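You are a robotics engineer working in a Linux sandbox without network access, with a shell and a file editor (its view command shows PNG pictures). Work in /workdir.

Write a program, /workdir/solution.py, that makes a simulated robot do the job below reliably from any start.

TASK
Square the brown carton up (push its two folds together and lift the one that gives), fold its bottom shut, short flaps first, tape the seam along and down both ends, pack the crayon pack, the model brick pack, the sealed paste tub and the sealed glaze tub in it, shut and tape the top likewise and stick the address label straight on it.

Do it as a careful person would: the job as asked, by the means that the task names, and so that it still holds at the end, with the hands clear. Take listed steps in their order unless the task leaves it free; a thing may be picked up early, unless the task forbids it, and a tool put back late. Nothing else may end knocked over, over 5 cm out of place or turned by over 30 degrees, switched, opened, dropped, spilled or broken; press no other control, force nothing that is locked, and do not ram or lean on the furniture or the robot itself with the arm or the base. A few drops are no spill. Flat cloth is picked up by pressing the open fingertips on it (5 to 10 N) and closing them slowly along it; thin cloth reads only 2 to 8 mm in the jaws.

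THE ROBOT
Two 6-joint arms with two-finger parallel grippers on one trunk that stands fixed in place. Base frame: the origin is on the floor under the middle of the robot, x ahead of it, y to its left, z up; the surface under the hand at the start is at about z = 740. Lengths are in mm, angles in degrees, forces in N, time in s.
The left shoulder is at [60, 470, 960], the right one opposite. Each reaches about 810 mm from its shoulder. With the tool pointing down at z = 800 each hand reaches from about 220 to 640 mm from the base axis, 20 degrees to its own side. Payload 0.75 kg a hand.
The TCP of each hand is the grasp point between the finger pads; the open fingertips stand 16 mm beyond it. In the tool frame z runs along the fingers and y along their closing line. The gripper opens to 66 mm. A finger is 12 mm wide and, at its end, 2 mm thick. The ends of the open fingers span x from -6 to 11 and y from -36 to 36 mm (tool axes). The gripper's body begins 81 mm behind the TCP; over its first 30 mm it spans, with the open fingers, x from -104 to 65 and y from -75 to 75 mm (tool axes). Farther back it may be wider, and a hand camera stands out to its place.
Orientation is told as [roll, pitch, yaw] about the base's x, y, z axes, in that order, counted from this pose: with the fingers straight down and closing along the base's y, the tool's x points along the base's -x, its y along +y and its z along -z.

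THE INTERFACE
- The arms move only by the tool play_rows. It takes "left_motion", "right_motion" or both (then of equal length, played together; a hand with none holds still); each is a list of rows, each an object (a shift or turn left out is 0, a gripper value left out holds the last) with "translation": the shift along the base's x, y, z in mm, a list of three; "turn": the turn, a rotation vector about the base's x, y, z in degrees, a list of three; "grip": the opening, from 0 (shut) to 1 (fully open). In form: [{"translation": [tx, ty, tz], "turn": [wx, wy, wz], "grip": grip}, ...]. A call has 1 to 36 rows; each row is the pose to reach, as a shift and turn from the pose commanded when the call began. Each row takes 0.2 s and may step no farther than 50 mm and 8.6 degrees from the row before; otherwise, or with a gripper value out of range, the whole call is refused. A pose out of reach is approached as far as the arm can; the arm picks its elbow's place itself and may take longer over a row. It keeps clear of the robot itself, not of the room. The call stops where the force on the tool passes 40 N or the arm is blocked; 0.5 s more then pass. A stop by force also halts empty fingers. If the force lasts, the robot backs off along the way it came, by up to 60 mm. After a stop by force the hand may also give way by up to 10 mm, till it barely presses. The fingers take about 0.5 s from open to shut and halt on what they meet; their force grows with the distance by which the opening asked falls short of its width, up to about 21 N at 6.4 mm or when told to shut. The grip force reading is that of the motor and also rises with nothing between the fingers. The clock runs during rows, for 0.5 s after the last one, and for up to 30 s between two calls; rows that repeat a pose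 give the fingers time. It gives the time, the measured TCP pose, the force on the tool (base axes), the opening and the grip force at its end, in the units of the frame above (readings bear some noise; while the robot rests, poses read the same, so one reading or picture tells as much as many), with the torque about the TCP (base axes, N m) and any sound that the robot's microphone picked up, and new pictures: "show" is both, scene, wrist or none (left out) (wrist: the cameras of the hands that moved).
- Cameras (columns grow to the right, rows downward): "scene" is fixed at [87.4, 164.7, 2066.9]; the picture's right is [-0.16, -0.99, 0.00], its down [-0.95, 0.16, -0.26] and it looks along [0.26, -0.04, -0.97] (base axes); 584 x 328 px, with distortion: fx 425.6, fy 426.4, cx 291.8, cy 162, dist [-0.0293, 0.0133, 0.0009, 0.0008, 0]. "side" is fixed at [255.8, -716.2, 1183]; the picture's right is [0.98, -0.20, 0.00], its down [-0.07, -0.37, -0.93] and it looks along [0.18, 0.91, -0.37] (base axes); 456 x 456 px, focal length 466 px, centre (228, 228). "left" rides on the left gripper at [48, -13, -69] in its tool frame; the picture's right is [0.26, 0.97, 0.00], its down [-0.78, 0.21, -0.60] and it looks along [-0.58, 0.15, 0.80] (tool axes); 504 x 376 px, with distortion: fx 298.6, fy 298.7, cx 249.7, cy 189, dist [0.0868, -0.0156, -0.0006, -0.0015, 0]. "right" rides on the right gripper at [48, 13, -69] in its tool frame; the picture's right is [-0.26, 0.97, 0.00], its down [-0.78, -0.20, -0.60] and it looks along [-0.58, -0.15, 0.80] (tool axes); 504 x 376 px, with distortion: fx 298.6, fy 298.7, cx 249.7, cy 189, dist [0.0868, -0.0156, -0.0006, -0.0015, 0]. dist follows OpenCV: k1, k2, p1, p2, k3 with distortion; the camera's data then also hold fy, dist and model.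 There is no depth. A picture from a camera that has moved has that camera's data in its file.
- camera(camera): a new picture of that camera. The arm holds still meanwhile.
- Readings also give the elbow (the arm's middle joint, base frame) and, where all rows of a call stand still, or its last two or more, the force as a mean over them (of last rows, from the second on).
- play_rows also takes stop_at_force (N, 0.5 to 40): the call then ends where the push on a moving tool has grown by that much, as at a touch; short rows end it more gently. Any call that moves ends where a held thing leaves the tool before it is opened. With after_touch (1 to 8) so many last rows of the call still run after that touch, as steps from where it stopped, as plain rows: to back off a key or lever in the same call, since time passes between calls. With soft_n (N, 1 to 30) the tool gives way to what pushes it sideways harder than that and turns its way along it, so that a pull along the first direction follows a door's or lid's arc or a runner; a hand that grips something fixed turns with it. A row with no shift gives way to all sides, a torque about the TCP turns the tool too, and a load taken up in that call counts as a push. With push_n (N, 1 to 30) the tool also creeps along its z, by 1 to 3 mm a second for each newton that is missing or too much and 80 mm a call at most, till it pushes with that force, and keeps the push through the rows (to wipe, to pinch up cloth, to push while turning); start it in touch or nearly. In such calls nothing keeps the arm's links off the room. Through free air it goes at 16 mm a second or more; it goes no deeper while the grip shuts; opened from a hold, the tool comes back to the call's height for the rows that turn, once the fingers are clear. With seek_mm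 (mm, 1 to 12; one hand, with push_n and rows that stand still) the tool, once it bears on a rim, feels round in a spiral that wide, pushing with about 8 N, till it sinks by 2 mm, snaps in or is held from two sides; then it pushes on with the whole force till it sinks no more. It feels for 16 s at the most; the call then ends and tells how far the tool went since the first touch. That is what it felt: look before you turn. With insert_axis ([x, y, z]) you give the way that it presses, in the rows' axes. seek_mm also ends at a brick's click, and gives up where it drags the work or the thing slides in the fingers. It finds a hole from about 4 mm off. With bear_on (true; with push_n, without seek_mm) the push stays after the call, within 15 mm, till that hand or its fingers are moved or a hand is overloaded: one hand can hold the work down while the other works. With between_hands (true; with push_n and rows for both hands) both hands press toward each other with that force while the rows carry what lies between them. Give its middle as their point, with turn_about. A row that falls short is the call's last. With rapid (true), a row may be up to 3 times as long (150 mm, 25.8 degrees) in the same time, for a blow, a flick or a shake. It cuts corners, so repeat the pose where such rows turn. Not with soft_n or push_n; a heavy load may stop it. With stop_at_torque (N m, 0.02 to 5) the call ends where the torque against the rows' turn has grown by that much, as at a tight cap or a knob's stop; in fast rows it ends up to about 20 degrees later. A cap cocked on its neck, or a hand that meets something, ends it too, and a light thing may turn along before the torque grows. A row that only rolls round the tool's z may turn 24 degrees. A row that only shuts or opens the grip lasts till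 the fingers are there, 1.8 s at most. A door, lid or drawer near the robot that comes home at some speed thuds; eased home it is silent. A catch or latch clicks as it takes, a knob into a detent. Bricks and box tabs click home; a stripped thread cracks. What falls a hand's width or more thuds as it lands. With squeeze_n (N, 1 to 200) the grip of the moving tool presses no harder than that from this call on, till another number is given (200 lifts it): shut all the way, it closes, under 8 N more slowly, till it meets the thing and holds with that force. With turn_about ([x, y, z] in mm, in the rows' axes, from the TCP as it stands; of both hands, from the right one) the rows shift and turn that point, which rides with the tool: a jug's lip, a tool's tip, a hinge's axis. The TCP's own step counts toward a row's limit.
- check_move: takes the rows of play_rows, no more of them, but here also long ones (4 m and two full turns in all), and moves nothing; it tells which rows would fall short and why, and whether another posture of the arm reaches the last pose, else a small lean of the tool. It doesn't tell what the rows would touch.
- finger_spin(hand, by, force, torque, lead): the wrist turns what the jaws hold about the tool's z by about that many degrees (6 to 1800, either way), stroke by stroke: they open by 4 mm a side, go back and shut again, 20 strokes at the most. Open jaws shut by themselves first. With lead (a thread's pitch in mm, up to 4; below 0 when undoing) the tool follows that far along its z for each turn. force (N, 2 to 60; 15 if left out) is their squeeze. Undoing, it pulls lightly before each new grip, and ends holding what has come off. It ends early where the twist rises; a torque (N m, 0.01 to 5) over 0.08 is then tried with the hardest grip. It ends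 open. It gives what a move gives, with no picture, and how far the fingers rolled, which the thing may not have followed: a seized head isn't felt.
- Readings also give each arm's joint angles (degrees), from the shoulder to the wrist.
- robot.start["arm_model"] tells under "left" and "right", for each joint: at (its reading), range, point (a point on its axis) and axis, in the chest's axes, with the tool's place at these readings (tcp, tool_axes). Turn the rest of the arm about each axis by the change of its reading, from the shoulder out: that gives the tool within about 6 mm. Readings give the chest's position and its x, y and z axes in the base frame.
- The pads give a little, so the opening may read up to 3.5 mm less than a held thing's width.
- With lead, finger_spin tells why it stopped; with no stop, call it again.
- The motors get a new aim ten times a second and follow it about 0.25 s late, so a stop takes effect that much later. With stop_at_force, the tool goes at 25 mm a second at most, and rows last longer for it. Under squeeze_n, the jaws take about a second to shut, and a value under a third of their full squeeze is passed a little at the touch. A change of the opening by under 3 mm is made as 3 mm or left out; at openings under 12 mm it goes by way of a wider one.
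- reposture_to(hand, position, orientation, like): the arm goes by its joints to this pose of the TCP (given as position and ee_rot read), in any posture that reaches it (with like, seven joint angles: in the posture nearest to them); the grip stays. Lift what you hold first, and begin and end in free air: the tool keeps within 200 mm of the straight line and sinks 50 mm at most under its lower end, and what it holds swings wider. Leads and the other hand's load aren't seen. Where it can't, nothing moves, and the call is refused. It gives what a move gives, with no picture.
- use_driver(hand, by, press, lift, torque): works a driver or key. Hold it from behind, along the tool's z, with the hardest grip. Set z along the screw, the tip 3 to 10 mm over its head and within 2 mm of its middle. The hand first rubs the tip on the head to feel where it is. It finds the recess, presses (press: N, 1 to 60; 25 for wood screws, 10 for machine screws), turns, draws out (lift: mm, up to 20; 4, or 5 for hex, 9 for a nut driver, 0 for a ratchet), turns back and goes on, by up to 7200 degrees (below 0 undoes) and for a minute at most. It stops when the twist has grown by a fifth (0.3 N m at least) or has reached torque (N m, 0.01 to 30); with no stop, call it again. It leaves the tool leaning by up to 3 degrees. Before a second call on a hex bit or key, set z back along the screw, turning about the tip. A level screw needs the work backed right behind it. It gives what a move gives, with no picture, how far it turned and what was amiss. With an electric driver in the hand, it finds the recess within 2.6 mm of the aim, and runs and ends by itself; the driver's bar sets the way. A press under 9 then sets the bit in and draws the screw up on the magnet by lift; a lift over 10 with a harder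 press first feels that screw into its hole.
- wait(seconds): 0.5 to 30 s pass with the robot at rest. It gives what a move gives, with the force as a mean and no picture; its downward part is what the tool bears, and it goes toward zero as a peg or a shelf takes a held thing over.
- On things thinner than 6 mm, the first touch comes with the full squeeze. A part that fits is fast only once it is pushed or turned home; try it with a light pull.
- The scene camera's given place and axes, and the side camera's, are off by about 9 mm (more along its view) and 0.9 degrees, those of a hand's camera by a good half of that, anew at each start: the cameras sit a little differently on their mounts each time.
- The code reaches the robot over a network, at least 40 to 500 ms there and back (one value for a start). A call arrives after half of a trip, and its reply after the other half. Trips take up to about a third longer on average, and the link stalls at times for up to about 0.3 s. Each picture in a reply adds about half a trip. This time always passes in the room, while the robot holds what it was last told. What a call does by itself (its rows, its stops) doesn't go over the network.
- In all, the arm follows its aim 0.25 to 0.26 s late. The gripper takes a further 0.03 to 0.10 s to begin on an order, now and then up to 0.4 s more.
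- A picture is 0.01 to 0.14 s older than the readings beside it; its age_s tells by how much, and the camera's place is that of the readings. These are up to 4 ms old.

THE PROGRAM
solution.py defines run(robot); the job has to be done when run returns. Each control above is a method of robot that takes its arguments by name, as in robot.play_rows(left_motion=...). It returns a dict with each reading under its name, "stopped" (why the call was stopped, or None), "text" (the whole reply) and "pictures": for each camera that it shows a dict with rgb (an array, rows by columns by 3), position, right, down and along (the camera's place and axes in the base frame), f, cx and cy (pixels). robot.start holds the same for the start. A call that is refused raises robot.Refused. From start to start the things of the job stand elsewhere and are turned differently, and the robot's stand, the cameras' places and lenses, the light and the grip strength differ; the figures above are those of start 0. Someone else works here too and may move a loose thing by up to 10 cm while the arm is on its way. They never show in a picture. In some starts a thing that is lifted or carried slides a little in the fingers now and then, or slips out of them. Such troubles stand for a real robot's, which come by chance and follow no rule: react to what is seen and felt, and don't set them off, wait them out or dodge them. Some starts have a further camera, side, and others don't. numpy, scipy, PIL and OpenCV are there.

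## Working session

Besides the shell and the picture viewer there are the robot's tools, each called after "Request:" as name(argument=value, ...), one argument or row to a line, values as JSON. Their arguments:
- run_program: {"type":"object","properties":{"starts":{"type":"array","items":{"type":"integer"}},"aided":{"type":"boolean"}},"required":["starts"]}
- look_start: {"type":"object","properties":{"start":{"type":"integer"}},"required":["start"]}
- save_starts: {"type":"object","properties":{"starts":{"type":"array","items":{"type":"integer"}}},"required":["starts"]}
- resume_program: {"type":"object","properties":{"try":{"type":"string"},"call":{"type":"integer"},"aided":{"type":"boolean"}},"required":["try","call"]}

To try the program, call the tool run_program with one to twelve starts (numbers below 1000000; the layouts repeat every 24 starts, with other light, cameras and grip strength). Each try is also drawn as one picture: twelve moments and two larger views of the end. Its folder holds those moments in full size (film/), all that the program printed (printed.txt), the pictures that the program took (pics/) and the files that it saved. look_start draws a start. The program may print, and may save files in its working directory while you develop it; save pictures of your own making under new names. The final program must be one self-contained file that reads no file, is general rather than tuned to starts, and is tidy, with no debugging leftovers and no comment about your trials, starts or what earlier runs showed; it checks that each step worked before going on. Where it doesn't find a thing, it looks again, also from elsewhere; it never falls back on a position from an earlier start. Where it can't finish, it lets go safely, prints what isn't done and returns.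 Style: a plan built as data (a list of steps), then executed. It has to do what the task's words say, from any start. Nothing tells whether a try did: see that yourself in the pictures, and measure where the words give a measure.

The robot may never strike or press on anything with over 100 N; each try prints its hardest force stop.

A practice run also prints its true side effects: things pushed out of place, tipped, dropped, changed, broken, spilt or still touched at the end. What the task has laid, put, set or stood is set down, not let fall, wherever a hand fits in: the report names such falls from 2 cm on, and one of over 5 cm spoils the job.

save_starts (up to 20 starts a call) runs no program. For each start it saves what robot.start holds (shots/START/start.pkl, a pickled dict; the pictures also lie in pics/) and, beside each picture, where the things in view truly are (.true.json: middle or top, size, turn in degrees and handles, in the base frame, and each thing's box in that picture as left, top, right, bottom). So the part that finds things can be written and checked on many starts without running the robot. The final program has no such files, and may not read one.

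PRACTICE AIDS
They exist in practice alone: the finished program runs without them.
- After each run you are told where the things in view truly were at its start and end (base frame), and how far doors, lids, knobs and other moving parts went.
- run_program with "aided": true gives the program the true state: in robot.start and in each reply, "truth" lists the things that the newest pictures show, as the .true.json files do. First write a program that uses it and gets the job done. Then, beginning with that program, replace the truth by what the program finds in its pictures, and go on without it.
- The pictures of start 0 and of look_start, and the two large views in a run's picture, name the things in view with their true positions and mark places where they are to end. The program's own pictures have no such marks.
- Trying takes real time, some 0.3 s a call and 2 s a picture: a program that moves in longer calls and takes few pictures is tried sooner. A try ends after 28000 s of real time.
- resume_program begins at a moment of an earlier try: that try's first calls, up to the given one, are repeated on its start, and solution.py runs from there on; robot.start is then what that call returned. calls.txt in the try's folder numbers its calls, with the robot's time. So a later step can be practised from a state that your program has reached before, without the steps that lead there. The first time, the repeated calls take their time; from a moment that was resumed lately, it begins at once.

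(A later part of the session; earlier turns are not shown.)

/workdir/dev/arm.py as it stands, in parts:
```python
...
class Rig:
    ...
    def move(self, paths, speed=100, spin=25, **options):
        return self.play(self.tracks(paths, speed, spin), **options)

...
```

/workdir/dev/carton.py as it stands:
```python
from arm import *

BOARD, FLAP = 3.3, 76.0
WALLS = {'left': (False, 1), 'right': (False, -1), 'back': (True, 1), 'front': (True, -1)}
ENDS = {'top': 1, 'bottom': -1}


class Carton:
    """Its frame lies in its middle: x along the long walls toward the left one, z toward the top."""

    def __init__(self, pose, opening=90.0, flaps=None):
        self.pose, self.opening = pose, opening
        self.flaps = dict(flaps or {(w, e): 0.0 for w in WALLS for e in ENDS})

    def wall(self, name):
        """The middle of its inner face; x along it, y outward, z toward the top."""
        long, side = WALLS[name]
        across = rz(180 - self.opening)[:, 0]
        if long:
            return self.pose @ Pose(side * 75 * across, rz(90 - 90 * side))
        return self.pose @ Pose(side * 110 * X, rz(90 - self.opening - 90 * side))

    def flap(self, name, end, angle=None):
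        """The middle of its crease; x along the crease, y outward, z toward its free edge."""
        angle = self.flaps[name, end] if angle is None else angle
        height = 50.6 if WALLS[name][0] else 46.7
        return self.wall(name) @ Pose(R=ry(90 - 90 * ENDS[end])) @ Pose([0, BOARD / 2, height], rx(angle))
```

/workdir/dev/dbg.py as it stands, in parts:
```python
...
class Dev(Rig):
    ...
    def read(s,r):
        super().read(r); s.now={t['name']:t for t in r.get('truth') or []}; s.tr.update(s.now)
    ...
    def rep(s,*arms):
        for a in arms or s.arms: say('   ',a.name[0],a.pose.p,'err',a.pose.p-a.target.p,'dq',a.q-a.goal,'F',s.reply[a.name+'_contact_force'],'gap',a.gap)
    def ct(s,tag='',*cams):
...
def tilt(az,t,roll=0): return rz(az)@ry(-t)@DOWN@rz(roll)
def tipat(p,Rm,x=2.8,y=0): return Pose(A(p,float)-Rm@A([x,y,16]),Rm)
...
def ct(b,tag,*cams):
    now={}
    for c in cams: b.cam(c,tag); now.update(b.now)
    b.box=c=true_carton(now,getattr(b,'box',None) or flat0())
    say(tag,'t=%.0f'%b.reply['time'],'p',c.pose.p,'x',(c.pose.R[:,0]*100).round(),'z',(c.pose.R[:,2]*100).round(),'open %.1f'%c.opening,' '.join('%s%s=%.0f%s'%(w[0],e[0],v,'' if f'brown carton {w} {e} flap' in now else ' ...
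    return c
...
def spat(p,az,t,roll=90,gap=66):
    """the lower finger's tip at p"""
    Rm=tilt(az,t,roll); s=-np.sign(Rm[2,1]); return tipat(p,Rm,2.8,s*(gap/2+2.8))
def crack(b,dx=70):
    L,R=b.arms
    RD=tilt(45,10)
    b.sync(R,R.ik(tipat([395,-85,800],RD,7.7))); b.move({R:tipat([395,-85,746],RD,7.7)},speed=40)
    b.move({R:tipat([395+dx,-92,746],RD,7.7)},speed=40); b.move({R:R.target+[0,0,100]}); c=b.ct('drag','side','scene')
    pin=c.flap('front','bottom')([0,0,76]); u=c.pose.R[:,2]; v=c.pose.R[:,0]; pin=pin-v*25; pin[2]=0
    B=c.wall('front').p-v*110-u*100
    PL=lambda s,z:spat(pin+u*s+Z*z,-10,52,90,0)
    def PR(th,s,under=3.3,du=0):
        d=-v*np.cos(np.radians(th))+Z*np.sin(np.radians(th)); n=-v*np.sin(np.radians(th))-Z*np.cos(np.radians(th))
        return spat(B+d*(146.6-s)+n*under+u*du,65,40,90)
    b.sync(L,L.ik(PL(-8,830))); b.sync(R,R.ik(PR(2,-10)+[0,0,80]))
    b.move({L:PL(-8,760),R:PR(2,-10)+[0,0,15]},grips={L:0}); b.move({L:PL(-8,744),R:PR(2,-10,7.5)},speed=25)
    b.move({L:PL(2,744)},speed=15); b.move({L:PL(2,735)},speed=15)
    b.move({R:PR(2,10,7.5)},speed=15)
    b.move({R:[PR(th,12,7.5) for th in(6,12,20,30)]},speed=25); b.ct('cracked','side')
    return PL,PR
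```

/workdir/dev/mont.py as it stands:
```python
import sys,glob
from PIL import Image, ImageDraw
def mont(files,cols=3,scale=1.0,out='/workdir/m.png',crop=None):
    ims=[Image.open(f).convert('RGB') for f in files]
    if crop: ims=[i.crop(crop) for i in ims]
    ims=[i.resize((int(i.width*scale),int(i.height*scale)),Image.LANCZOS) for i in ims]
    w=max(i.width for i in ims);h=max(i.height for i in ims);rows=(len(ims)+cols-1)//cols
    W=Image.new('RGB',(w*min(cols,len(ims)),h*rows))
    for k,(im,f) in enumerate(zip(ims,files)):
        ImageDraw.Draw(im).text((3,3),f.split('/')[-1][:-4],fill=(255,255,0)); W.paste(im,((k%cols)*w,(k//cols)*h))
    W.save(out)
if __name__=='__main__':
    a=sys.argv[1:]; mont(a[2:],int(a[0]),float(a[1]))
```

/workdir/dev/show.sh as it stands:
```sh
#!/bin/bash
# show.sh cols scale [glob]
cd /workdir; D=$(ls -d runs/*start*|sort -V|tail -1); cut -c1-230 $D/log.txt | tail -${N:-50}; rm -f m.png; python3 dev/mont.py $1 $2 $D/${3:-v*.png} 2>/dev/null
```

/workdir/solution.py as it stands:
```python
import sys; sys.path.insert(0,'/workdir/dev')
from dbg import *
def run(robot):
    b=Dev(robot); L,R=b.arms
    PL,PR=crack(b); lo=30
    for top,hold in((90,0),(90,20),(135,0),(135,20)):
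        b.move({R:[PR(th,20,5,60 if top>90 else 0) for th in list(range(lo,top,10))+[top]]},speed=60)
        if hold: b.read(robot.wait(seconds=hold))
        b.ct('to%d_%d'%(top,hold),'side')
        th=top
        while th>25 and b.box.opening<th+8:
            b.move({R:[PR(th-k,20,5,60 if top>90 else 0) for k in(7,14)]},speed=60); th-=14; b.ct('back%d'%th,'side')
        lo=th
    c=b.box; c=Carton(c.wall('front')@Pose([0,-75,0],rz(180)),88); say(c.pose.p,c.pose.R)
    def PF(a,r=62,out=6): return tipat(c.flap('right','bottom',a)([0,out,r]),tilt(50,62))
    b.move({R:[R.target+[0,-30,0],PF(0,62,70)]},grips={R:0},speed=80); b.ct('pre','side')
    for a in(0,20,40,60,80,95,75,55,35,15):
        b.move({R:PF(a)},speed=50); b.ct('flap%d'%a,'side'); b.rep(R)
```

```bash
cd /workdir; python3 - <<'E'
s=open('dev/dbg.py').read()
s=s.replace("PL=lambda s,z:spat(pin+u*s+Z*z,-10,52,90,0)","PL=lambda s,z,t=38:spat(pin+u*s+Z*z,-10,t,90,0)")
s=s.replace("b.move({L:PL(2,744)},speed=15); b.move({L:PL(2,735)},speed=15)","b.move({L:PL(3,743)},speed=15); b.move({L:PL(3,735)},speed=15); b.rep(L)")
s=s.replace("""b.ct('cracked','side')
""","""b.ct('cracked','side'); assert b.box.opening>15
    b.move({L:[PL(3,735,t) for t in(42,46,50,54)]}); b.rep(L)
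""")
s=s.replace("return spat(B+d*(146.6-s)+n*under+u*du,65,40,90)","return spat(B+d*(146.6-s)+n*under+u*du,65,40,90)")
s=s.replace("b.move({R:PR(2,10,7.5)},speed=15)\n    b.move({R:[PR(th,12,7.5)","b.move({R:PR(2,12,7.5)},speed=15); b.rep(R)\n    b.move({R:[PR(th,15,7.5)")
open('dev/dbg.py','w').write(s)
s=open('solution.py').read()
s=s.replace("tipat(c.flap('right','bottom',a)([0,out,r]),tilt(50,62))","spat(c.flap('right','bottom',a)([0,out,r]),50,50,90,0)")
open('solution.py','w').write(s)
E
```

```text
(no output)
```

Request:
run_program(
  starts=[22],
  aided=true,
)

```text
start 22: the program crashed; ended at 127 s after 78 calls; force stops 0; side effects: carton front bottom is still touched; picture: runs/024_start22/film.png
truly, at the start (base frame, mm): crayon pack middle [305.0, 290.0, 758.0], turned -90.0 degrees; brown carton inside top [350.0, -10.0, 818.0], turned -90.0 degrees; model brick pack middle [395.0, 200.0, 765.0], turned -90.0 degrees; sealed paste tub middle [395.0, 310.0, 768.0], turned -90.0 degrees; sealed glaze tub middle [305.0, 182.0, 767.0], turned -90.0 degrees; address label middle [529.0, 245.0, 815.0], turned -90.0 degrees; label feeder middle [555.0, 245.0, 777.0], turned -90.0 degrees; brown carton left bottom flap middle [310.0, 25.0, 748.0], turned to 0.0 degrees (shut 90.0, open 0.0); brown carton front bottom flap middle [306.0, -10.0, 742.0], turned to 0.0 degrees (shut 90.0, open 0.0); brown carton left wall middle [395.0, 25.0, 748.0], turned to 2.0 degrees (shut 90.0, open 0.0); order parts board middle [350.0, 250.0, 744.0], turned -90.0 degrees; brown carton back wall middle [395.0, -160.0, 751.0], turned to 178.0 degrees (shut 90.0, open 0.0); brown carton back bottom flap middle [306.0, -160.0, 751.0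], turned to 0.0 degrees (shut 90.0, open 0.0); brown carton left top flap middle [480.0, 25.0, 748.0], turned to 0.0 degrees (shut 90.0, open 0.0); brown carton front top flap middle [484.0, -10.0, 742.0], turned to 0.0 degrees (shut 90.0, open 0.0); brown carton right bottom flap middle [310.0, -195.0, 744.0], turned to -0.0 degrees (shut 90.0, open 0.0)
truly, at the end (base frame, mm): crayon pack middle [305.0, 291.0, 758.0], turned -89.0 degrees; brown carton inside top [407.0, 40.0, 819.0], turned -89.0 degrees; model brick pack middle [395.0, 202.0, 765.0], turned -90.0 degrees; sealed paste tub middle [395.0, 312.0, 768.0], turned -90.0 degrees; sealed glaze tub middle [306.0, 183.0, 767.0], turned -89.0 degrees; address label middle [529.0, 245.0, 815.0], turned -90.0 degrees; brown carton back bottom flap middle [366.0, -103.0, 794.0], turned to -1.2 degrees (shut 90.0, open 0.0); brown carton front bottom flap middle [363.0, 39.0, 742.0], turned to -0.1 degrees (shut 90.0, open 0.0); brown carton right wall middle [456.0, -141.0, 766.0], turned to 18.6 degrees (shut 90.0, open 0.0); brown carton right bottom flap middle [371.0, -142.0, 766.0], turned to 0.6 degrees (shut 90.0, open 0.0); brown carton back wall middle [455.0, -101.0, 794.0], turned to 161.4 degrees (shut 90.0, open 0.0); brown carton left bottom flap middle [366.0, 79.0, 769.0], turned to 0.3 degrees (shut 90.0, open 0.0); brown carton right top flap middle [541.0, -138.0, 766.0], turned to -0.0 degrees (shut 90.0, open 0.0); brown carton back top flap middle [544.0, -99.0, 794.0], turned to 0.0 degrees (shut 90.0, open 0.0); red tape gun middle [421.0, -395.0, 769.0], turned 0.0 degrees; brown carton left wall middle [451.0, 81.0, 770.0], turned to 18.6 degrees (shut 90.0, open 0.0)
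truly, parts that move: brown carton left bottom flap turns from 90 (shut) to 0 (open) degrees: 0 at the start, 0 to 0.4 on the way, 0.3 at the end; brown carton front bottom flap turns from 90 (shut) to 0 (open) degrees: 0 at the start, -1.8 to 0 on the way, -0.1 at the end; brown carton left wall turns from 90 (shut) to 0 (open) degrees: 2 at the start, 2 to 63.3 on the way, 18.6 at the end; brown carton back wall turns from 90 (shut) to 0 (open) degrees: 178 at the start, 116.7 to 178 on the way, 161.4 at the end; brown carton back bottom flap turns from 90 (shut) to 0 (open) degrees: 0 at the start, -1.5 to 0 on the way, -1.2 at the end; brown carton left top flap turns from 90 (shut) to 0 (open) degrees: 0 at the start, 0 to 0 on the way, 0 at the end; brown carton front top flap turns from 90 (shut) to 0 (open) degrees: 0 at the start, 0 to 0.8 on the way, 0.7 at the end; brown carton right bottom flap turns from 90 (shut) to 0 (open) degrees: -0 at the start, -0.1 to 6.5 on the way, 0.6 at the end
Traceback (most recent call last):
  File "solution.py", line 16, in run
    b.move({R:[R.target+[0,-30,0],PF(0,62,70)]},grips={R:0},speed=80); b.ct('pre','side')
    ~~~~~~^^^^^^^^^^^^^^^^^^^^^^^^^^^^^^^^^^^^^^^^^^^^^^^^^^^^^^^^^^^
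  File "/workdir/dev/arm.py", line 248, in move
    return self.play(self.tracks(paths, speed, spin), **options)
                     ~~~~~~~~~~~^^^^^^^^^^^^^^^^^^^^
  File "/workdir/dev/arm.py", line 243, in tracks
    raise Unreachable(f'{arm.name} {q.round()}')
arm.Unreachable: right [ 46.  16. 139. 178.  25. -84.]
```

```bash
cd /workdir; N=70 dev/show.sh 6 0.55 'v*flap*side.png' | sed 's/ x \[.*\] open/ open/; s/[a-z]t=[-0-9?]* //g; s/dq.*F/F/'
```

```text
drag t=8 p [451.9 -84.  746.3] open 2.0 lb=0? rb=-0 bb=0 fb=0 rms 0.3
    l [316.7 -50.2 755.8] err [ 0.3 -3.8  6.4] F [-2.7, 4.8, 6.5] gap 0.0
    r [ 382.6 -260.2  774.1] err [  5.7 -12.7  -1.8] F [-6.5, -11.8, 8.7] gap 66.0
cracked t=24 p [456.3 -72.1 778.5] open 27.7 lb=0 rb=3 bb=-1 fb=-0 rms 0.2
    l [319.  -46.6 755.2] err [ 6.2 -0.8  8.5] F [1.5, -2.4, 6.3] gap 0.0
to90_0 t=28 p [453.8   6.8 811.7] open 63.3 lb=0 rb=6 bb=-1 fb=-1 rms 0.3
back76 t=30 p [453.9  -5.  804.2] open 52.3 lb=0 rb=1 bb=-2 fb=-2 rms 0.3
back62 t=32 p [453.3 -30.2 768. ] open 18.7 lb=0 rb=1 bb=-1 fb=-0 rms 0.3
back48 t=33 p [453.3 -30.3 768.1] open 18.7 lb=0 rb=1 bb=-1 fb=-0 rms 0.3
back34 t=35 p [453.3 -30.3 768.1] open 18.7 lb=0 rb=1 bb=-1 fb=-0 rms 0.3
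back20 t=36 p [453.3 -30.3 768.1] open 18.7 lb=0 rb=1 bb=-1 fb=-0 rms 0.3
to90_20 t=61 p [453.3 -30.2 768. ] open 18.7 lb=0 rb=1 bb=-1 fb=-0 rms 0.3
back76 t=62 p [453.3 -30.1 768. ] open 18.7 lb=0 rb=1 bb=-1 fb=-0 rms 0.3
back62 t=64 p [453.3 -30.1 768. ] open 18.7 lb=0 rb=1 bb=-1 fb=-0 rms 0.3
back48 t=66 p [453.4 -30.1 768.1] open 18.7 lb=0 rb=1 bb=-1 fb=-0 rms 0.3
back34 t=67 p [453.4 -30.1 768.1] open 18.7 lb=0 rb=1 bb=-1 fb=-0 rms 0.3
back20 t=69 p [453.4 -30.1 768.1] open 18.7 lb=0 rb=1 bb=-1 fb=-0 rms 0.3
to135_0 t=75 p [453.3 -30.  768.1] open 18.7 lb=0 rb=1 bb=-1 fb=-0 rms 0.3
back121 t=77 p [453.3 -30.1 768. ] open 18.7 lb=0 rb=1 bb=-1 fb=-0 rms 0.3
back107 t=78 p [453.3 -30.1 768. ] open 18.7 lb=0 rb=1 bb=-1 fb=-0 rms 0.3
back93 t=80 p [453.3 -30.1 768. ] open 18.7 lb=0 rb=1 bb=-1 fb=-0 rms 0.3
back79 t=81 p [453.3 -30.1 768. ] open 18.7 lb=0 rb=1 bb=-1 fb=-0 rms 0.3
back65 t=83 p [453.3 -30.1 768. ] open 18.7 lb=0 rb=1 bb=-1 fb=-0 rms 0.3
back51 t=85 p [453.4 -30.  768.1] open 18.7 lb=0 rb=1 bb=-1 fb=-0 rms 0.3
back37 t=86 p [453.4 -30.  768.1] open 18.7 lb=0 rb=1 bb=-1 fb=-0 rms 0.3
back23 t=88 p [453.4 -30.  768.1] open 18.7 lb=0 rb=1 bb=-1 fb=-0 rms 0.3
to135_20 t=114 p [453.4 -29.9 768. ] open 18.7 lb=0 rb=1 bb=-1 fb=-0 rms 0.3
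back121 t=115 p [453.5 -29.9 768. ] open 18.7 lb=0 rb=1 bb=-1 fb=-0 rms 0.3
back107 t=117 p [453.5 -29.9 768. ] open 18.7 lb=0 rb=1 bb=-1 fb=-0 rms 0.3
back93 t=119 p [453.5 -29.9 768. ] open 18.7 lb=0 rb=1 bb=-1 fb=-0 rms 0.3
back79 t=120 p [453.5 -29.9 768. ] open 18.7 lb=0 rb=1 bb=-1 fb=-0 rms 0.3
back65 t=122 p [453.5 -29.9 768. ] open 18.7 lb=0 rb=1 bb=-1 fb=-0 rms 0.3
back51 t=124 p [453.4 -29.8 768. ] open 18.6 lb=0 rb=1 bb=-1 fb=-0 rms 0.3
back37 t=125 p [453.4 -29.8 768. ] open 18.6 lb=0 rb=1 bb=-1 fb=-0 rms 0.3
back23 t=127 p [453.4 -29.8 768. ] open 18.6 lb=0 rb=1 bb=-1 fb=-0 rms 0.3
[451.7  41.2 819.1] [[-0. -0.  1.]
 [ 1. -0.  0.]
 [ 0.  1.  0.]]
```

```bash
cd /workdir; ls; ls dev; cat dev/arm.py
```

```text
dev
pics
runs
shots
solution.py
start0
tmp
__pycache__
an_err.py
an_err2.py
an_fric.py
arm.py
cal2223.pkl
carton.py
dbg.py
exp_cal.py
fit_finger.py
fit_flat.py
lay.py
lib0.py
mkcal.py
mont.py
rect.py
show.sh
top.py
vis0.py
import numpy as np, cv2
from scipy.optimize import least_squares
from scipy.spatial.transform import Rotation

A = np.array
X, Y, Z = np.eye(3)
DOWN = np.diag([-1.0, 1.0, -1.0])
TABLE = 740.0


def unit(v):
    v = np.asarray(v, float)
    return v / np.linalg.norm(v)


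def rx(a):
    c, s = np.cos(np.radians(a)), np.sin(np.radians(a))
    return A([[1.0, 0, 0], [0, c, -s], [0, s, c]])


def ry(a):
    c, s = np.cos(np.radians(a)), np.sin(np.radians(a))
    return A([[c, 0, s], [0, 1.0, 0], [-s, 0, c]])


def rz(a):
    c, s = np.cos(np.radians(a)), np.sin(np.radians(a))
    return A([[c, -s, 0], [s, c, 0], [0, 0, 1.0]])


def turn(w):
    return cv2.Rodrigues(np.radians(np.asarray(w, float)))[0]


def turn_of(R):
    return np.degrees(Rotation.from_matrix(R).as_rotvec())


def wrap(a, period=360.0):
    return (a + period / 2) % period - period / 2


class Pose:
    """A place (mm) and three axes (the columns of R)."""

    def __init__(self, p=(0, 0, 0), R=None):
        self.p = np.asarray(p, float)
        self.R = np.eye(3) if R is None else R

    def __matmul__(self, other):
        return Pose(self.p + self.R @ other.p, self.R @ other.R)

    def __call__(self, points):
        return self.p + np.asarray(points, float) @ self.R.T

    def __add__(self, shift):
        return Pose(self.p + np.asarray(shift, float), self.R)

    def inv(self):
        return Pose(-self.R.T @ self.p, self.R.T)

    def toward(self, other, share):
        return Pose(self.p + (other.p - self.p) * share, turn(turn_of(other.R @ self.R.T) * share) @ self.R)

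    def apart(self, other):
        return np.linalg.norm(other.p - self.p), np.linalg.norm(turn_of(other.R @ self.R.T))


def axes(z, y):
    """Tool axes with the fingers along z and the closing line as near to y as may be."""
    z = unit(z)
    y = unit(np.asarray(y, float) - z * (z @ y))
    return np.column_stack([np.cross(y, z), y, z])


class Unreachable(Exception):
    pass


LIMITS = A([[-175, 175], [-104, 70], [8, 178], [-175, 175], [-105, 126], [-175, 175]], float)
UPPER, FORE, HAND = np.hypot(60, 300), 300.0, 199.7
SAG = A([0, .16, .15, .7, .5, 1.5])
FRICTION = A([.1, .72, .4, .17, .15, .17])


class Arm:
    def __init__(self, name):
        self.name = name
        self.side = 1.0 if name == 'right' else -1.0
        self.shoulder = A([60, -470 * self.side, 960.0])
        self.error = np.zeros(11)
        self.mount_error = np.zeros(6)
        self.q = self.goal = self.aim = None
        self.drift = np.zeros(6)
        self.trim = np.zeros(6)
        self.gap = 66.0
        self.load = None

    def chain(self, q):
        g = self.side
        upper = rz(g * q[0]) @ ry(q[1])
        fore = upper @ ry(q[2])
        elbow = self.shoulder + upper @ A([60, 0, 300.0])
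        wrist = elbow + fore[:, 2] * FORE
        rolled = fore @ rz(g * q[3])
        R = rolled @ ry(q[4]) @ rz(g * q[5])
        joints = [g * Z, upper[:, 1], upper[:, 1], g * fore[:, 2], rolled[:, 1], g * R[:, 2]]
        return Pose(wrist + R[:, 2] * HAND, R), elbow, wrist, joints

    def solve(self, pose, near):
        w = pose.p - pose.R[:, 2] * HAND - self.shoulder
        d = np.linalg.norm(w)
        if not 60 < d < UPPER + FORE - .01:
            raise Unreachable(self.name)
        swing = np.degrees(np.arctan2(w[1], w[0]))
        lean = np.degrees(np.arctan2(np.hypot(w[0], w[1]), w[2]))
        lift = lean - np.degrees(np.arccos((UPPER ** 2 + d * d - FORE ** 2) / (2 * UPPER * d)) + np.arctan2(60, 300))
        fore = lean + np.degrees(np.arccos((FORE ** 2 + d * d - UPPER ** 2) / (2 * FORE * d)))
        M = (rz(swing) @ ry(fore)).T @ pose.R
        bend = np.degrees(np.arccos(np.clip(M[2, 2], -1, 1)))
        roll, spin = np.degrees(np.arctan2([M[1, 2], M[2, 1]], [M[0, 2], -M[2, 0]])) * self.side
        both = [A([swing * self.side, lift, fore - lift, wrap(roll + k), s * bend, wrap(spin + k)])
                for s, k in ((1, 0), (-1, 180))]
        return min(both, key=lambda q: np.abs(q - near)[3:].sum())

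    def base(self, error):
        R = turn([error[9], error[10], 0])
        return Pose(self.shoulder - R @ self.shoulder + error[6:9], R)

    def fk(self, q, error=None):
        error = self.error if error is None else error
        return self.base(error) @ self.chain(q + error[:6])[0]

    def ik(self, pose, near=None):
        near = A([0, 0, 0, 0, 60.0, 0]) if near is None else near
        return self.solve(self.base(self.error).inv() @ pose, near + self.error[:6]) - self.error[:6]

    def sag(self, q):
        tool, elbow, wrist, joints = self.chain(q)
        masses = [(.8, self.shoulder * .35 + elbow * .65, 1), (.75, elbow * .45 + wrist * .55, 2), (.7, tool([-15, 0, -130]), 5)]
        if self.load:
            masses.append((self.load[0], tool(self.load[1]), 5))
        pivots = [self.shoulder, self.shoulder, elbow, wrist, wrist, wrist]
        torque = [sum(m * .00981 * ((c - pivots[j])[0] * joints[j][1] - (c - pivots[j])[1] * joints[j][0]) for m, c, last in masses if last >= j) for j in range(6)]
        return SAG * torque

    def motor_aim(self, q, before):
        self.drift = np.clip(self.drift + (q - before) / .06, -1, 1)
        return self.chain(q - self.sag(q) + FRICTION * self.drift + self.trim)[0]

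    @property
    def pose(self):
        return self.fk(self.q)

    @property
    def target(self):
        return self.fk(self.goal)


def room(q):
    return np.minimum(q - LIMITS[:, 0], LIMITS[:, 1] - q).min()


class Rig:
    def __init__(self, robot):
        self.robot = robot
        self.L, self.R = Arm('left'), Arm('right')
        self.arms = (self.L, self.R)
        self.stopped = None
        self.read(robot.start)
        for arm in self.arms:
            arm.goal = arm.q
            arm.aim = arm.chain(arm.q - arm.sag(arm.q))[0]

    def read(self, reply):
        self.reply = reply
        for arm in self.arms:
            q = np.delete(A(reply[arm.name + '_joint angles'], float), 2)
            R = Rotation.from_euler('xyz', reply[arm.name + '_ee_rot'], degrees=True).as_matrix() @ DOWN
            try:
                fine = arm.solve(Pose(reply[arm.name + '_position'], R), q)
            except Unreachable:
                fine = q
            arm.q = fine if np.abs(fine - q).max() < .4 else q
            arm.gap = reply[arm.name + '_finger_gap']

    def sync(self, arm, q):
        arm.drift = np.zeros(6)
        arm.trim = np.zeros(6)
        arm.aim = arm.motor_aim(q, arm.q)
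        angles = Rotation.from_matrix(arm.aim.R @ DOWN).as_euler('xyz', degrees=True)
        self.read(self.robot.reposture_to(hand=arm.name, position=arm.aim.p.tolist(), orientation=angles.tolist(), like=np.insert(q, 2, 0).tolist()))
        arm.goal = q

    def play(self, tracks, grips=None, hold=0, **options):
        """tracks: for each arm its joint angles, row by row."""
        count = max(len(t) for t in tracks.values()) + hold
        rows = {}
        for arm, track in tracks.items():
            track = list(track) + [track[-1]] * (count - len(track))
            rows[arm] = [(q, arm.motor_aim(q, before)) for q, before in zip(track, [arm.goal] + track)]
        for i in reversed(range(count)):
            before = {arm: rows[arm][i - 1] if i else (arm.goal, arm.aim) for arm in rows}
            parts = int(max(max(A(before[arm][1].apart(rows[arm][i][1])) / [48, 8.3]) for arm in rows)) + 1
            for arm, (q0, aim0) in before.items():
                q, aim = rows[arm][i]
                rows[arm][i:i] = [(q0 + (q - q0) * k / parts, aim0.toward(aim, k / parts)) for k in range(1, parts)]
            count += parts - 1
        done = 0
        while done < count:
            end = min(count, done + 36)
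            for arm in rows:
                end = next((i for i in range(done + 1, end) if arm.aim.apart(rows[arm][i][1])[1] > 165), end)
            call = {}
            for arm in rows:
                grip = {'grip': float(np.clip(grips[arm] / 66, 0, 1))} if grips and arm in grips else {}
                call[arm.name + '_motion'] = [dict(translation=(aim.p - arm.aim.p).tolist(), turn=turn_of(aim.R @ arm.aim.R.T).tolist(), **grip) for _, aim in rows[arm][done:end]]
            self.read(self.robot.play_rows(**call, **options))
            self.stopped = self.reply['stopped']
            if self.stopped:
                print('STOP', self.stopped)
                for arm in self.arms if 'measured one' in self.stopped else rows:
                    arm.goal, arm.drift = arm.q, np.zeros(6)
                    arm.aim = arm.motor_aim(arm.q, arm.q)
                return False
            for arm in rows:
                arm.goal, arm.aim = rows[arm][end - 1]
            done = end
        return True

    def tracks(self, paths, speed, spin):
        paths = {arm: list(p) if isinstance(p, (list, tuple)) else [p] for arm, p in paths.items()}
        legs = max(len(p) for p in paths.values())
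        paths = {arm: [arm.target] + p + [p[-1]] * (legs - len(p)) for arm, p in paths.items()}
        tracks = {arm: [arm.goal] for arm in paths}
        for i in range(legs):
            n = max(max(d / speed, a / spin) for d, a in (p[i].apart(p[i + 1]) for p in paths.values()))
            n = max(1, int(np.ceil(n * 5)))
            for arm, p in paths.items():
                for k in range(1, n + 1):
                    q = arm.ik(p[i].toward(p[i + 1], k / n), tracks[arm][-1])
                    if room(q) < 0 or np.abs(q - tracks[arm][-1]).max() > 40:
                        raise Unreachable(f'{arm.name} {q.round()}')
                    tracks[arm].append(q)
        return {arm: t[1:] for arm, t in tracks.items()}

    def move(self, paths, speed=100, spin=25, **options):
        return self.play(self.tracks(paths, speed, spin), **options)

    def swing(self, goals, **options):
        """Straight in joint space."""
        n = 1
        for arm, q in goals.items():
            poses = [arm.fk(arm.goal + (q - arm.goal) * u) for u in np.linspace(0, 1, 11)]
            n = max(n, max(max(d / 30, a / 6) for d, a in (a.apart(b) for a, b in zip(poses, poses[1:]))) * 10)
        n = int(np.ceil(n))
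        return self.play({arm: [arm.goal + (q - arm.goal) * k / n for k in range(1, n + 1)] for arm, q in goals.items()}, **options)

    def settle(self, *arms, tries=3, within=1.0):
        for _ in range(tries):
            off = [arm for arm in arms if any(A(arm.pose.apart(arm.target)) > [within, .4])]
            if not off:
                break
            for arm in off:
                arm.trim = arm.trim + np.clip(arm.goal - arm.q, -3, 3)
            self.play({arm: [arm.goal] for arm in off}, hold=1)

    def grip(self, gaps, hold=3, **options):
        return self.play({arm: [arm.goal] for arm in gaps}, grips=gaps, hold=hold, **options)
```

```bash
cd /workdir; cat dev/carton.py; cat dev/dbg.py; cat solution.py; cat dev/show.sh
```

```text
from arm import *

BOARD, FLAP = 3.3, 76.0
WALLS = {'left': (False, 1), 'right': (False, -1), 'back': (True, 1), 'front': (True, -1)}
ENDS = {'top': 1, 'bottom': -1}


class Carton:
    """Its frame lies in its middle: x along the long walls toward the left one, z toward the top."""

    def __init__(self, pose, opening=90.0, flaps=None):
        self.pose, self.opening = pose, opening
        self.flaps = dict(flaps or {(w, e): 0.0 for w in WALLS for e in ENDS})

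    def wall(self, name):
        """The middle of its inner face; x along it, y outward, z toward the top."""
        long, side = WALLS[name]
        across = rz(180 - self.opening)[:, 0]
        if long:
            return self.pose @ Pose(side * 75 * across, rz(90 - 90 * side))
        return self.pose @ Pose(side * 110 * X, rz(90 - self.opening - 90 * side))

    def flap(self, name, end, angle=None):
        """The middle of its crease; x along the crease, y outward, z toward its free edge."""
        angle = self.flaps[name, end] if angle is None else angle
        height = 50.6 if WALLS[name][0] else 46.7
        return self.wall(name) @ Pose(R=ry(90 - 90 * ENDS[end])) @ Pose([0, BOARD / 2, height], rx(angle))
import sys,pickle; sys.path.insert(0,'/workdir/dev')
from arm import *
np.set_printoptions(suppress=True,linewidth=200,precision=1)
LOG=open('log.txt','w')
def say(*a): print(*a,file=LOG,flush=True)
class Dev(Rig):
    def __init__(s,robot,start=22):
        s.tr={}; super().__init__(robot); c=pickle.load(open('/workdir/dev/cal2223.pkl','rb')); s.n=0
        for a in s.arms: a.error,a.mount=c[start,a.name]
    def read(s,r):
        super().read(r); s.now={t['name']:t for t in r.get('truth') or []}; s.tr.update(s.now)
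    def cam(s,c,tag=None):
        r=s.robot.camera(camera=c); s.now={t['name']:t for t in r.get('truth') or []}; s.tr.update(s.now); pic=r['pictures'][c]
        if tag is not None:
            s.n+=1; im=pic['rgb'][:,:,::-1]
            cv2.imwrite('v%02d_%s_%s.png'%(s.n,tag,c),im[::-1,::-1] if c in('left','right') else im)
            if c in('left','right'): a=s.L if c=='left' else s.R; T=a.pose@a.mount; pickle.dump(dict(rgb=pic['rgb'],p=T.p,R=T.R,L=s.L.pose,Rt=s.R.pose,now=s.now),open('v%02d_%s_%s.pkl'%(s.n,tag,c),'wb'))
        return pic
    def rep(s,*arms):
        for a in arms or s.arms: say('   ',a.name[0],a.pose.p,'err',a.pose.p-a.target.p,'dq',a.q-a.goal,'F',s.reply[a.name+'_contact_force'],'gap',a.gap)
    def ct(s,tag='',*cams):
        now={}
        for c in cams: s.cam(c,tag); now.update(s.now)
        if not cams: now=s.now
        o=[]
        for n,t in sorted(now.items()):
            if 'brown carton' in n:
                n=n[13:]
                if 'now' in t: o.append(''.join(w[0] for w in n.replace('back','kack').split())+'=%d'%t['now'])
                else: o.append('%s%s y%s t%s'%(n[:2],[int(v) for v in t.get('centre',t.get('top'))],t.get('yaw'),t.get('tilt','')))
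            if 'gun' in n: o.append('gun%s y%s t%s'%(t['centre'],t['yaw'],t['tilt']))
        say(tag,'t=%.0f'%s.reply['time'],' '.join(o))
    def go(s,paths,**k):
        s.swing({a:a.ik(p) for a,p in paths.items()},**k)
def tilt(az,t,roll=0): return rz(az)@ry(-t)@DOWN@rz(roll)
def tipat(p,Rm,x=2.8,y=0): return Pose(A(p,float)-Rm@A([x,y,16]),Rm)
def lookpose(arm,eye,at,up):
    al=unit(A(at,float)-eye); dn=A(up,float); dn=unit(dn-al*(al@dn)); Rc=np.column_stack([np.cross(dn,al),dn,al])
    return Pose(eye,Rc)@arm.mount.inv()
def gunpose(p,az,lean):
    t=A([np.cos(np.radians(az)),np.sin(np.radians(az)),0]); c,s=np.cos(np.radians(lean)),np.sin(np.radians(lean))
    a=-Z*c-t*s; b=-t*c+Z*s
    return Pose(p,np.column_stack([a,b,np.cross(a,b)]))
from carton import *
def true_carton(now,prev):
    """least squares of the carton model on the truth of the newest pictures"""
    c=Carton(prev.pose,prev.opening,prev.flaps); obs=[]
    for n,t in now.items():
        w=n.split()[2:]
        if not n.startswith('brown carton') or 'now' not in t: continue
        if w[1]=='wall':
            c.opening=180-t['now'] if w[0]=='back' else t['now']; obs.append((w[0],None,t))
        else: c.flaps[w[0],w[1]]=t['now']; obs.append((w[0],w[1],t))
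    if len(obs)<2: return c
    def res(x):
        c.pose=Pose(prev.pose.p+x[:3],turn(x[3:])@prev.pose.R); r=[]
        for w,e,t in obs:
            if e: F=c.flap(w,e); r+=[F([0,0,38])-t['centre'],F.p-t['pivot'],np.cross(F.R[:,0],t['axis'])*80]
            else: F=c.wall(w); r+=[F([0,1.65,0])-t['centre'],np.cross(F.R[:,2],t['axis'])*80]
        return np.concatenate(r)
    s=least_squares(res,np.zeros(6)); c.rms=np.sqrt((res(s.x)**2).mean()); return c
def flat0(): return Carton(Pose([395,-85,745.9],np.column_stack([Y,Z,X])),2.0)
def ct(b,tag,*cams):
    now={}
    for c in cams: b.cam(c,tag); now.update(b.now)
    b.box=c=true_carton(now,getattr(b,'box',None) or flat0())
    say(tag,'t=%.0f'%b.reply['time'],'p',c.pose.p,'x',(c.pose.R[:,0]*100).round(),'z',(c.pose.R[:,2]*100).round(),'open %.1f'%c.opening,' '.join('%s%s=%.0f%s'%(w[0],e[0],v,'' if f'brown carton {w} {e} flap' in now else '?') for (w,e),v in c.flaps.items()),'rms %.1f'%getattr(c,'rms',-1))
    return c
Dev.ct=ct
def spat(p,az,t,roll=90,gap=66):
    """the lower finger's tip at p"""
    Rm=tilt(az,t,roll); s=-np.sign(Rm[2,1]); return tipat(p,Rm,2.8,s*(gap/2+2.8))
def crack(b,dx=70):
    L,R=b.arms
    RD=tilt(45,10)
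    b.sync(R,R.ik(tipat([395,-85,800],RD,7.7))); b.move({R:tipat([395,-85,746],RD,7.7)},speed=40)
    b.move({R:tipat([395+dx,-92,746],RD,7.7)},speed=40); b.move({R:R.target+[0,0,100]}); c=b.ct('drag','side','scene')
    pin=c.flap('front','bottom')([0,0,76]); u=c.pose.R[:,2]; v=c.pose.R[:,0]; pin=pin-v*25; pin[2]=0
    B=c.wall('front').p-v*110-u*100
    PL=lambda s,z,t=38:spat(pin+u*s+Z*z,-10,t,90,0)
    def PR(th,s,under=3.3,du=0):
        d=-v*np.cos(np.radians(th))+Z*np.sin(np.radians(th)); n=-v*np.sin(np.radians(th))-Z*np.cos(np.radians(th))
        return spat(B+d*(146.6-s)+n*under+u*du,65,40,90)
    b.sync(L,L.ik(PL(-8,830))); b.sync(R,R.ik(PR(2,-10)+[0,0,80]))
    b.move({L:PL(-8,760),R:PR(2,-10)+[0,0,15]},grips={L:0}); b.move({L:PL(-8,744),R:PR(2,-10,7.5)},speed=25)
    b.move({L:PL(3,743)},speed=15); b.move({L:PL(3,735)},speed=15); b.rep(L)
    b.move({R:PR(2,12,7.5)},speed=15); b.rep(R)
    b.move({R:[PR(th,15,7.5) for th in(6,12,20,30)]},speed=25); b.ct('cracked','side'); assert b.box.opening>15
    b.move({L:[PL(3,735,t) for t in(42,46,50,54)]}); b.rep(L)
    return PL,PR
import sys; sys.path.insert(0,'/workdir/dev')
from dbg import *
def run(robot):
    b=Dev(robot); L,R=b.arms
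    PL,PR=crack(b); lo=30
    for top,hold in((90,0),(90,20),(135,0),(135,20)):
        b.move({R:[PR(th,20,5,60 if top>90 else 0) for th in list(range(lo,top,10))+[top]]},speed=60)
        if hold: b.read(robot.wait(seconds=hold))
        b.ct('to%d_%d'%(top,hold),'side')
        th=top
        while th>25 and b.box.opening<th+8:
            b.move({R:[PR(th-k,20,5,60 if top>90 else 0) for k in(7,14)]},speed=60); th-=14; b.ct('back%d'%th,'side')
        lo=th
    c=b.box; c=Carton(c.wall('front')@Pose([0,-75,0],rz(180)),88); say(c.pose.p,c.pose.R)
    def PF(a,r=62,out=6): return spat(c.flap('right','bottom',a)([0,out,r]),50,50,90,0)
    b.move({R:[R.target+[0,-30,0],PF(0,62,70)]},grips={R:0},speed=80); b.ct('pre','side')
    for a in(0,20,40,60,80,95,75,55,35,15):
        b.move({R:PF(a)},speed=50); b.ct('flap%d'%a,'side'); b.rep(R)
#!/bin/bash
# show.sh cols scale [glob]
cd /workdir; D=$(ls -d runs/*start*|sort -V|tail -1); cut -c1-230 $D/log.txt | tail -${N:-50}; rm -f m.png; python3 dev/mont.py $1 $2 $D/${3:-v*.png} 2>/dev/null
```

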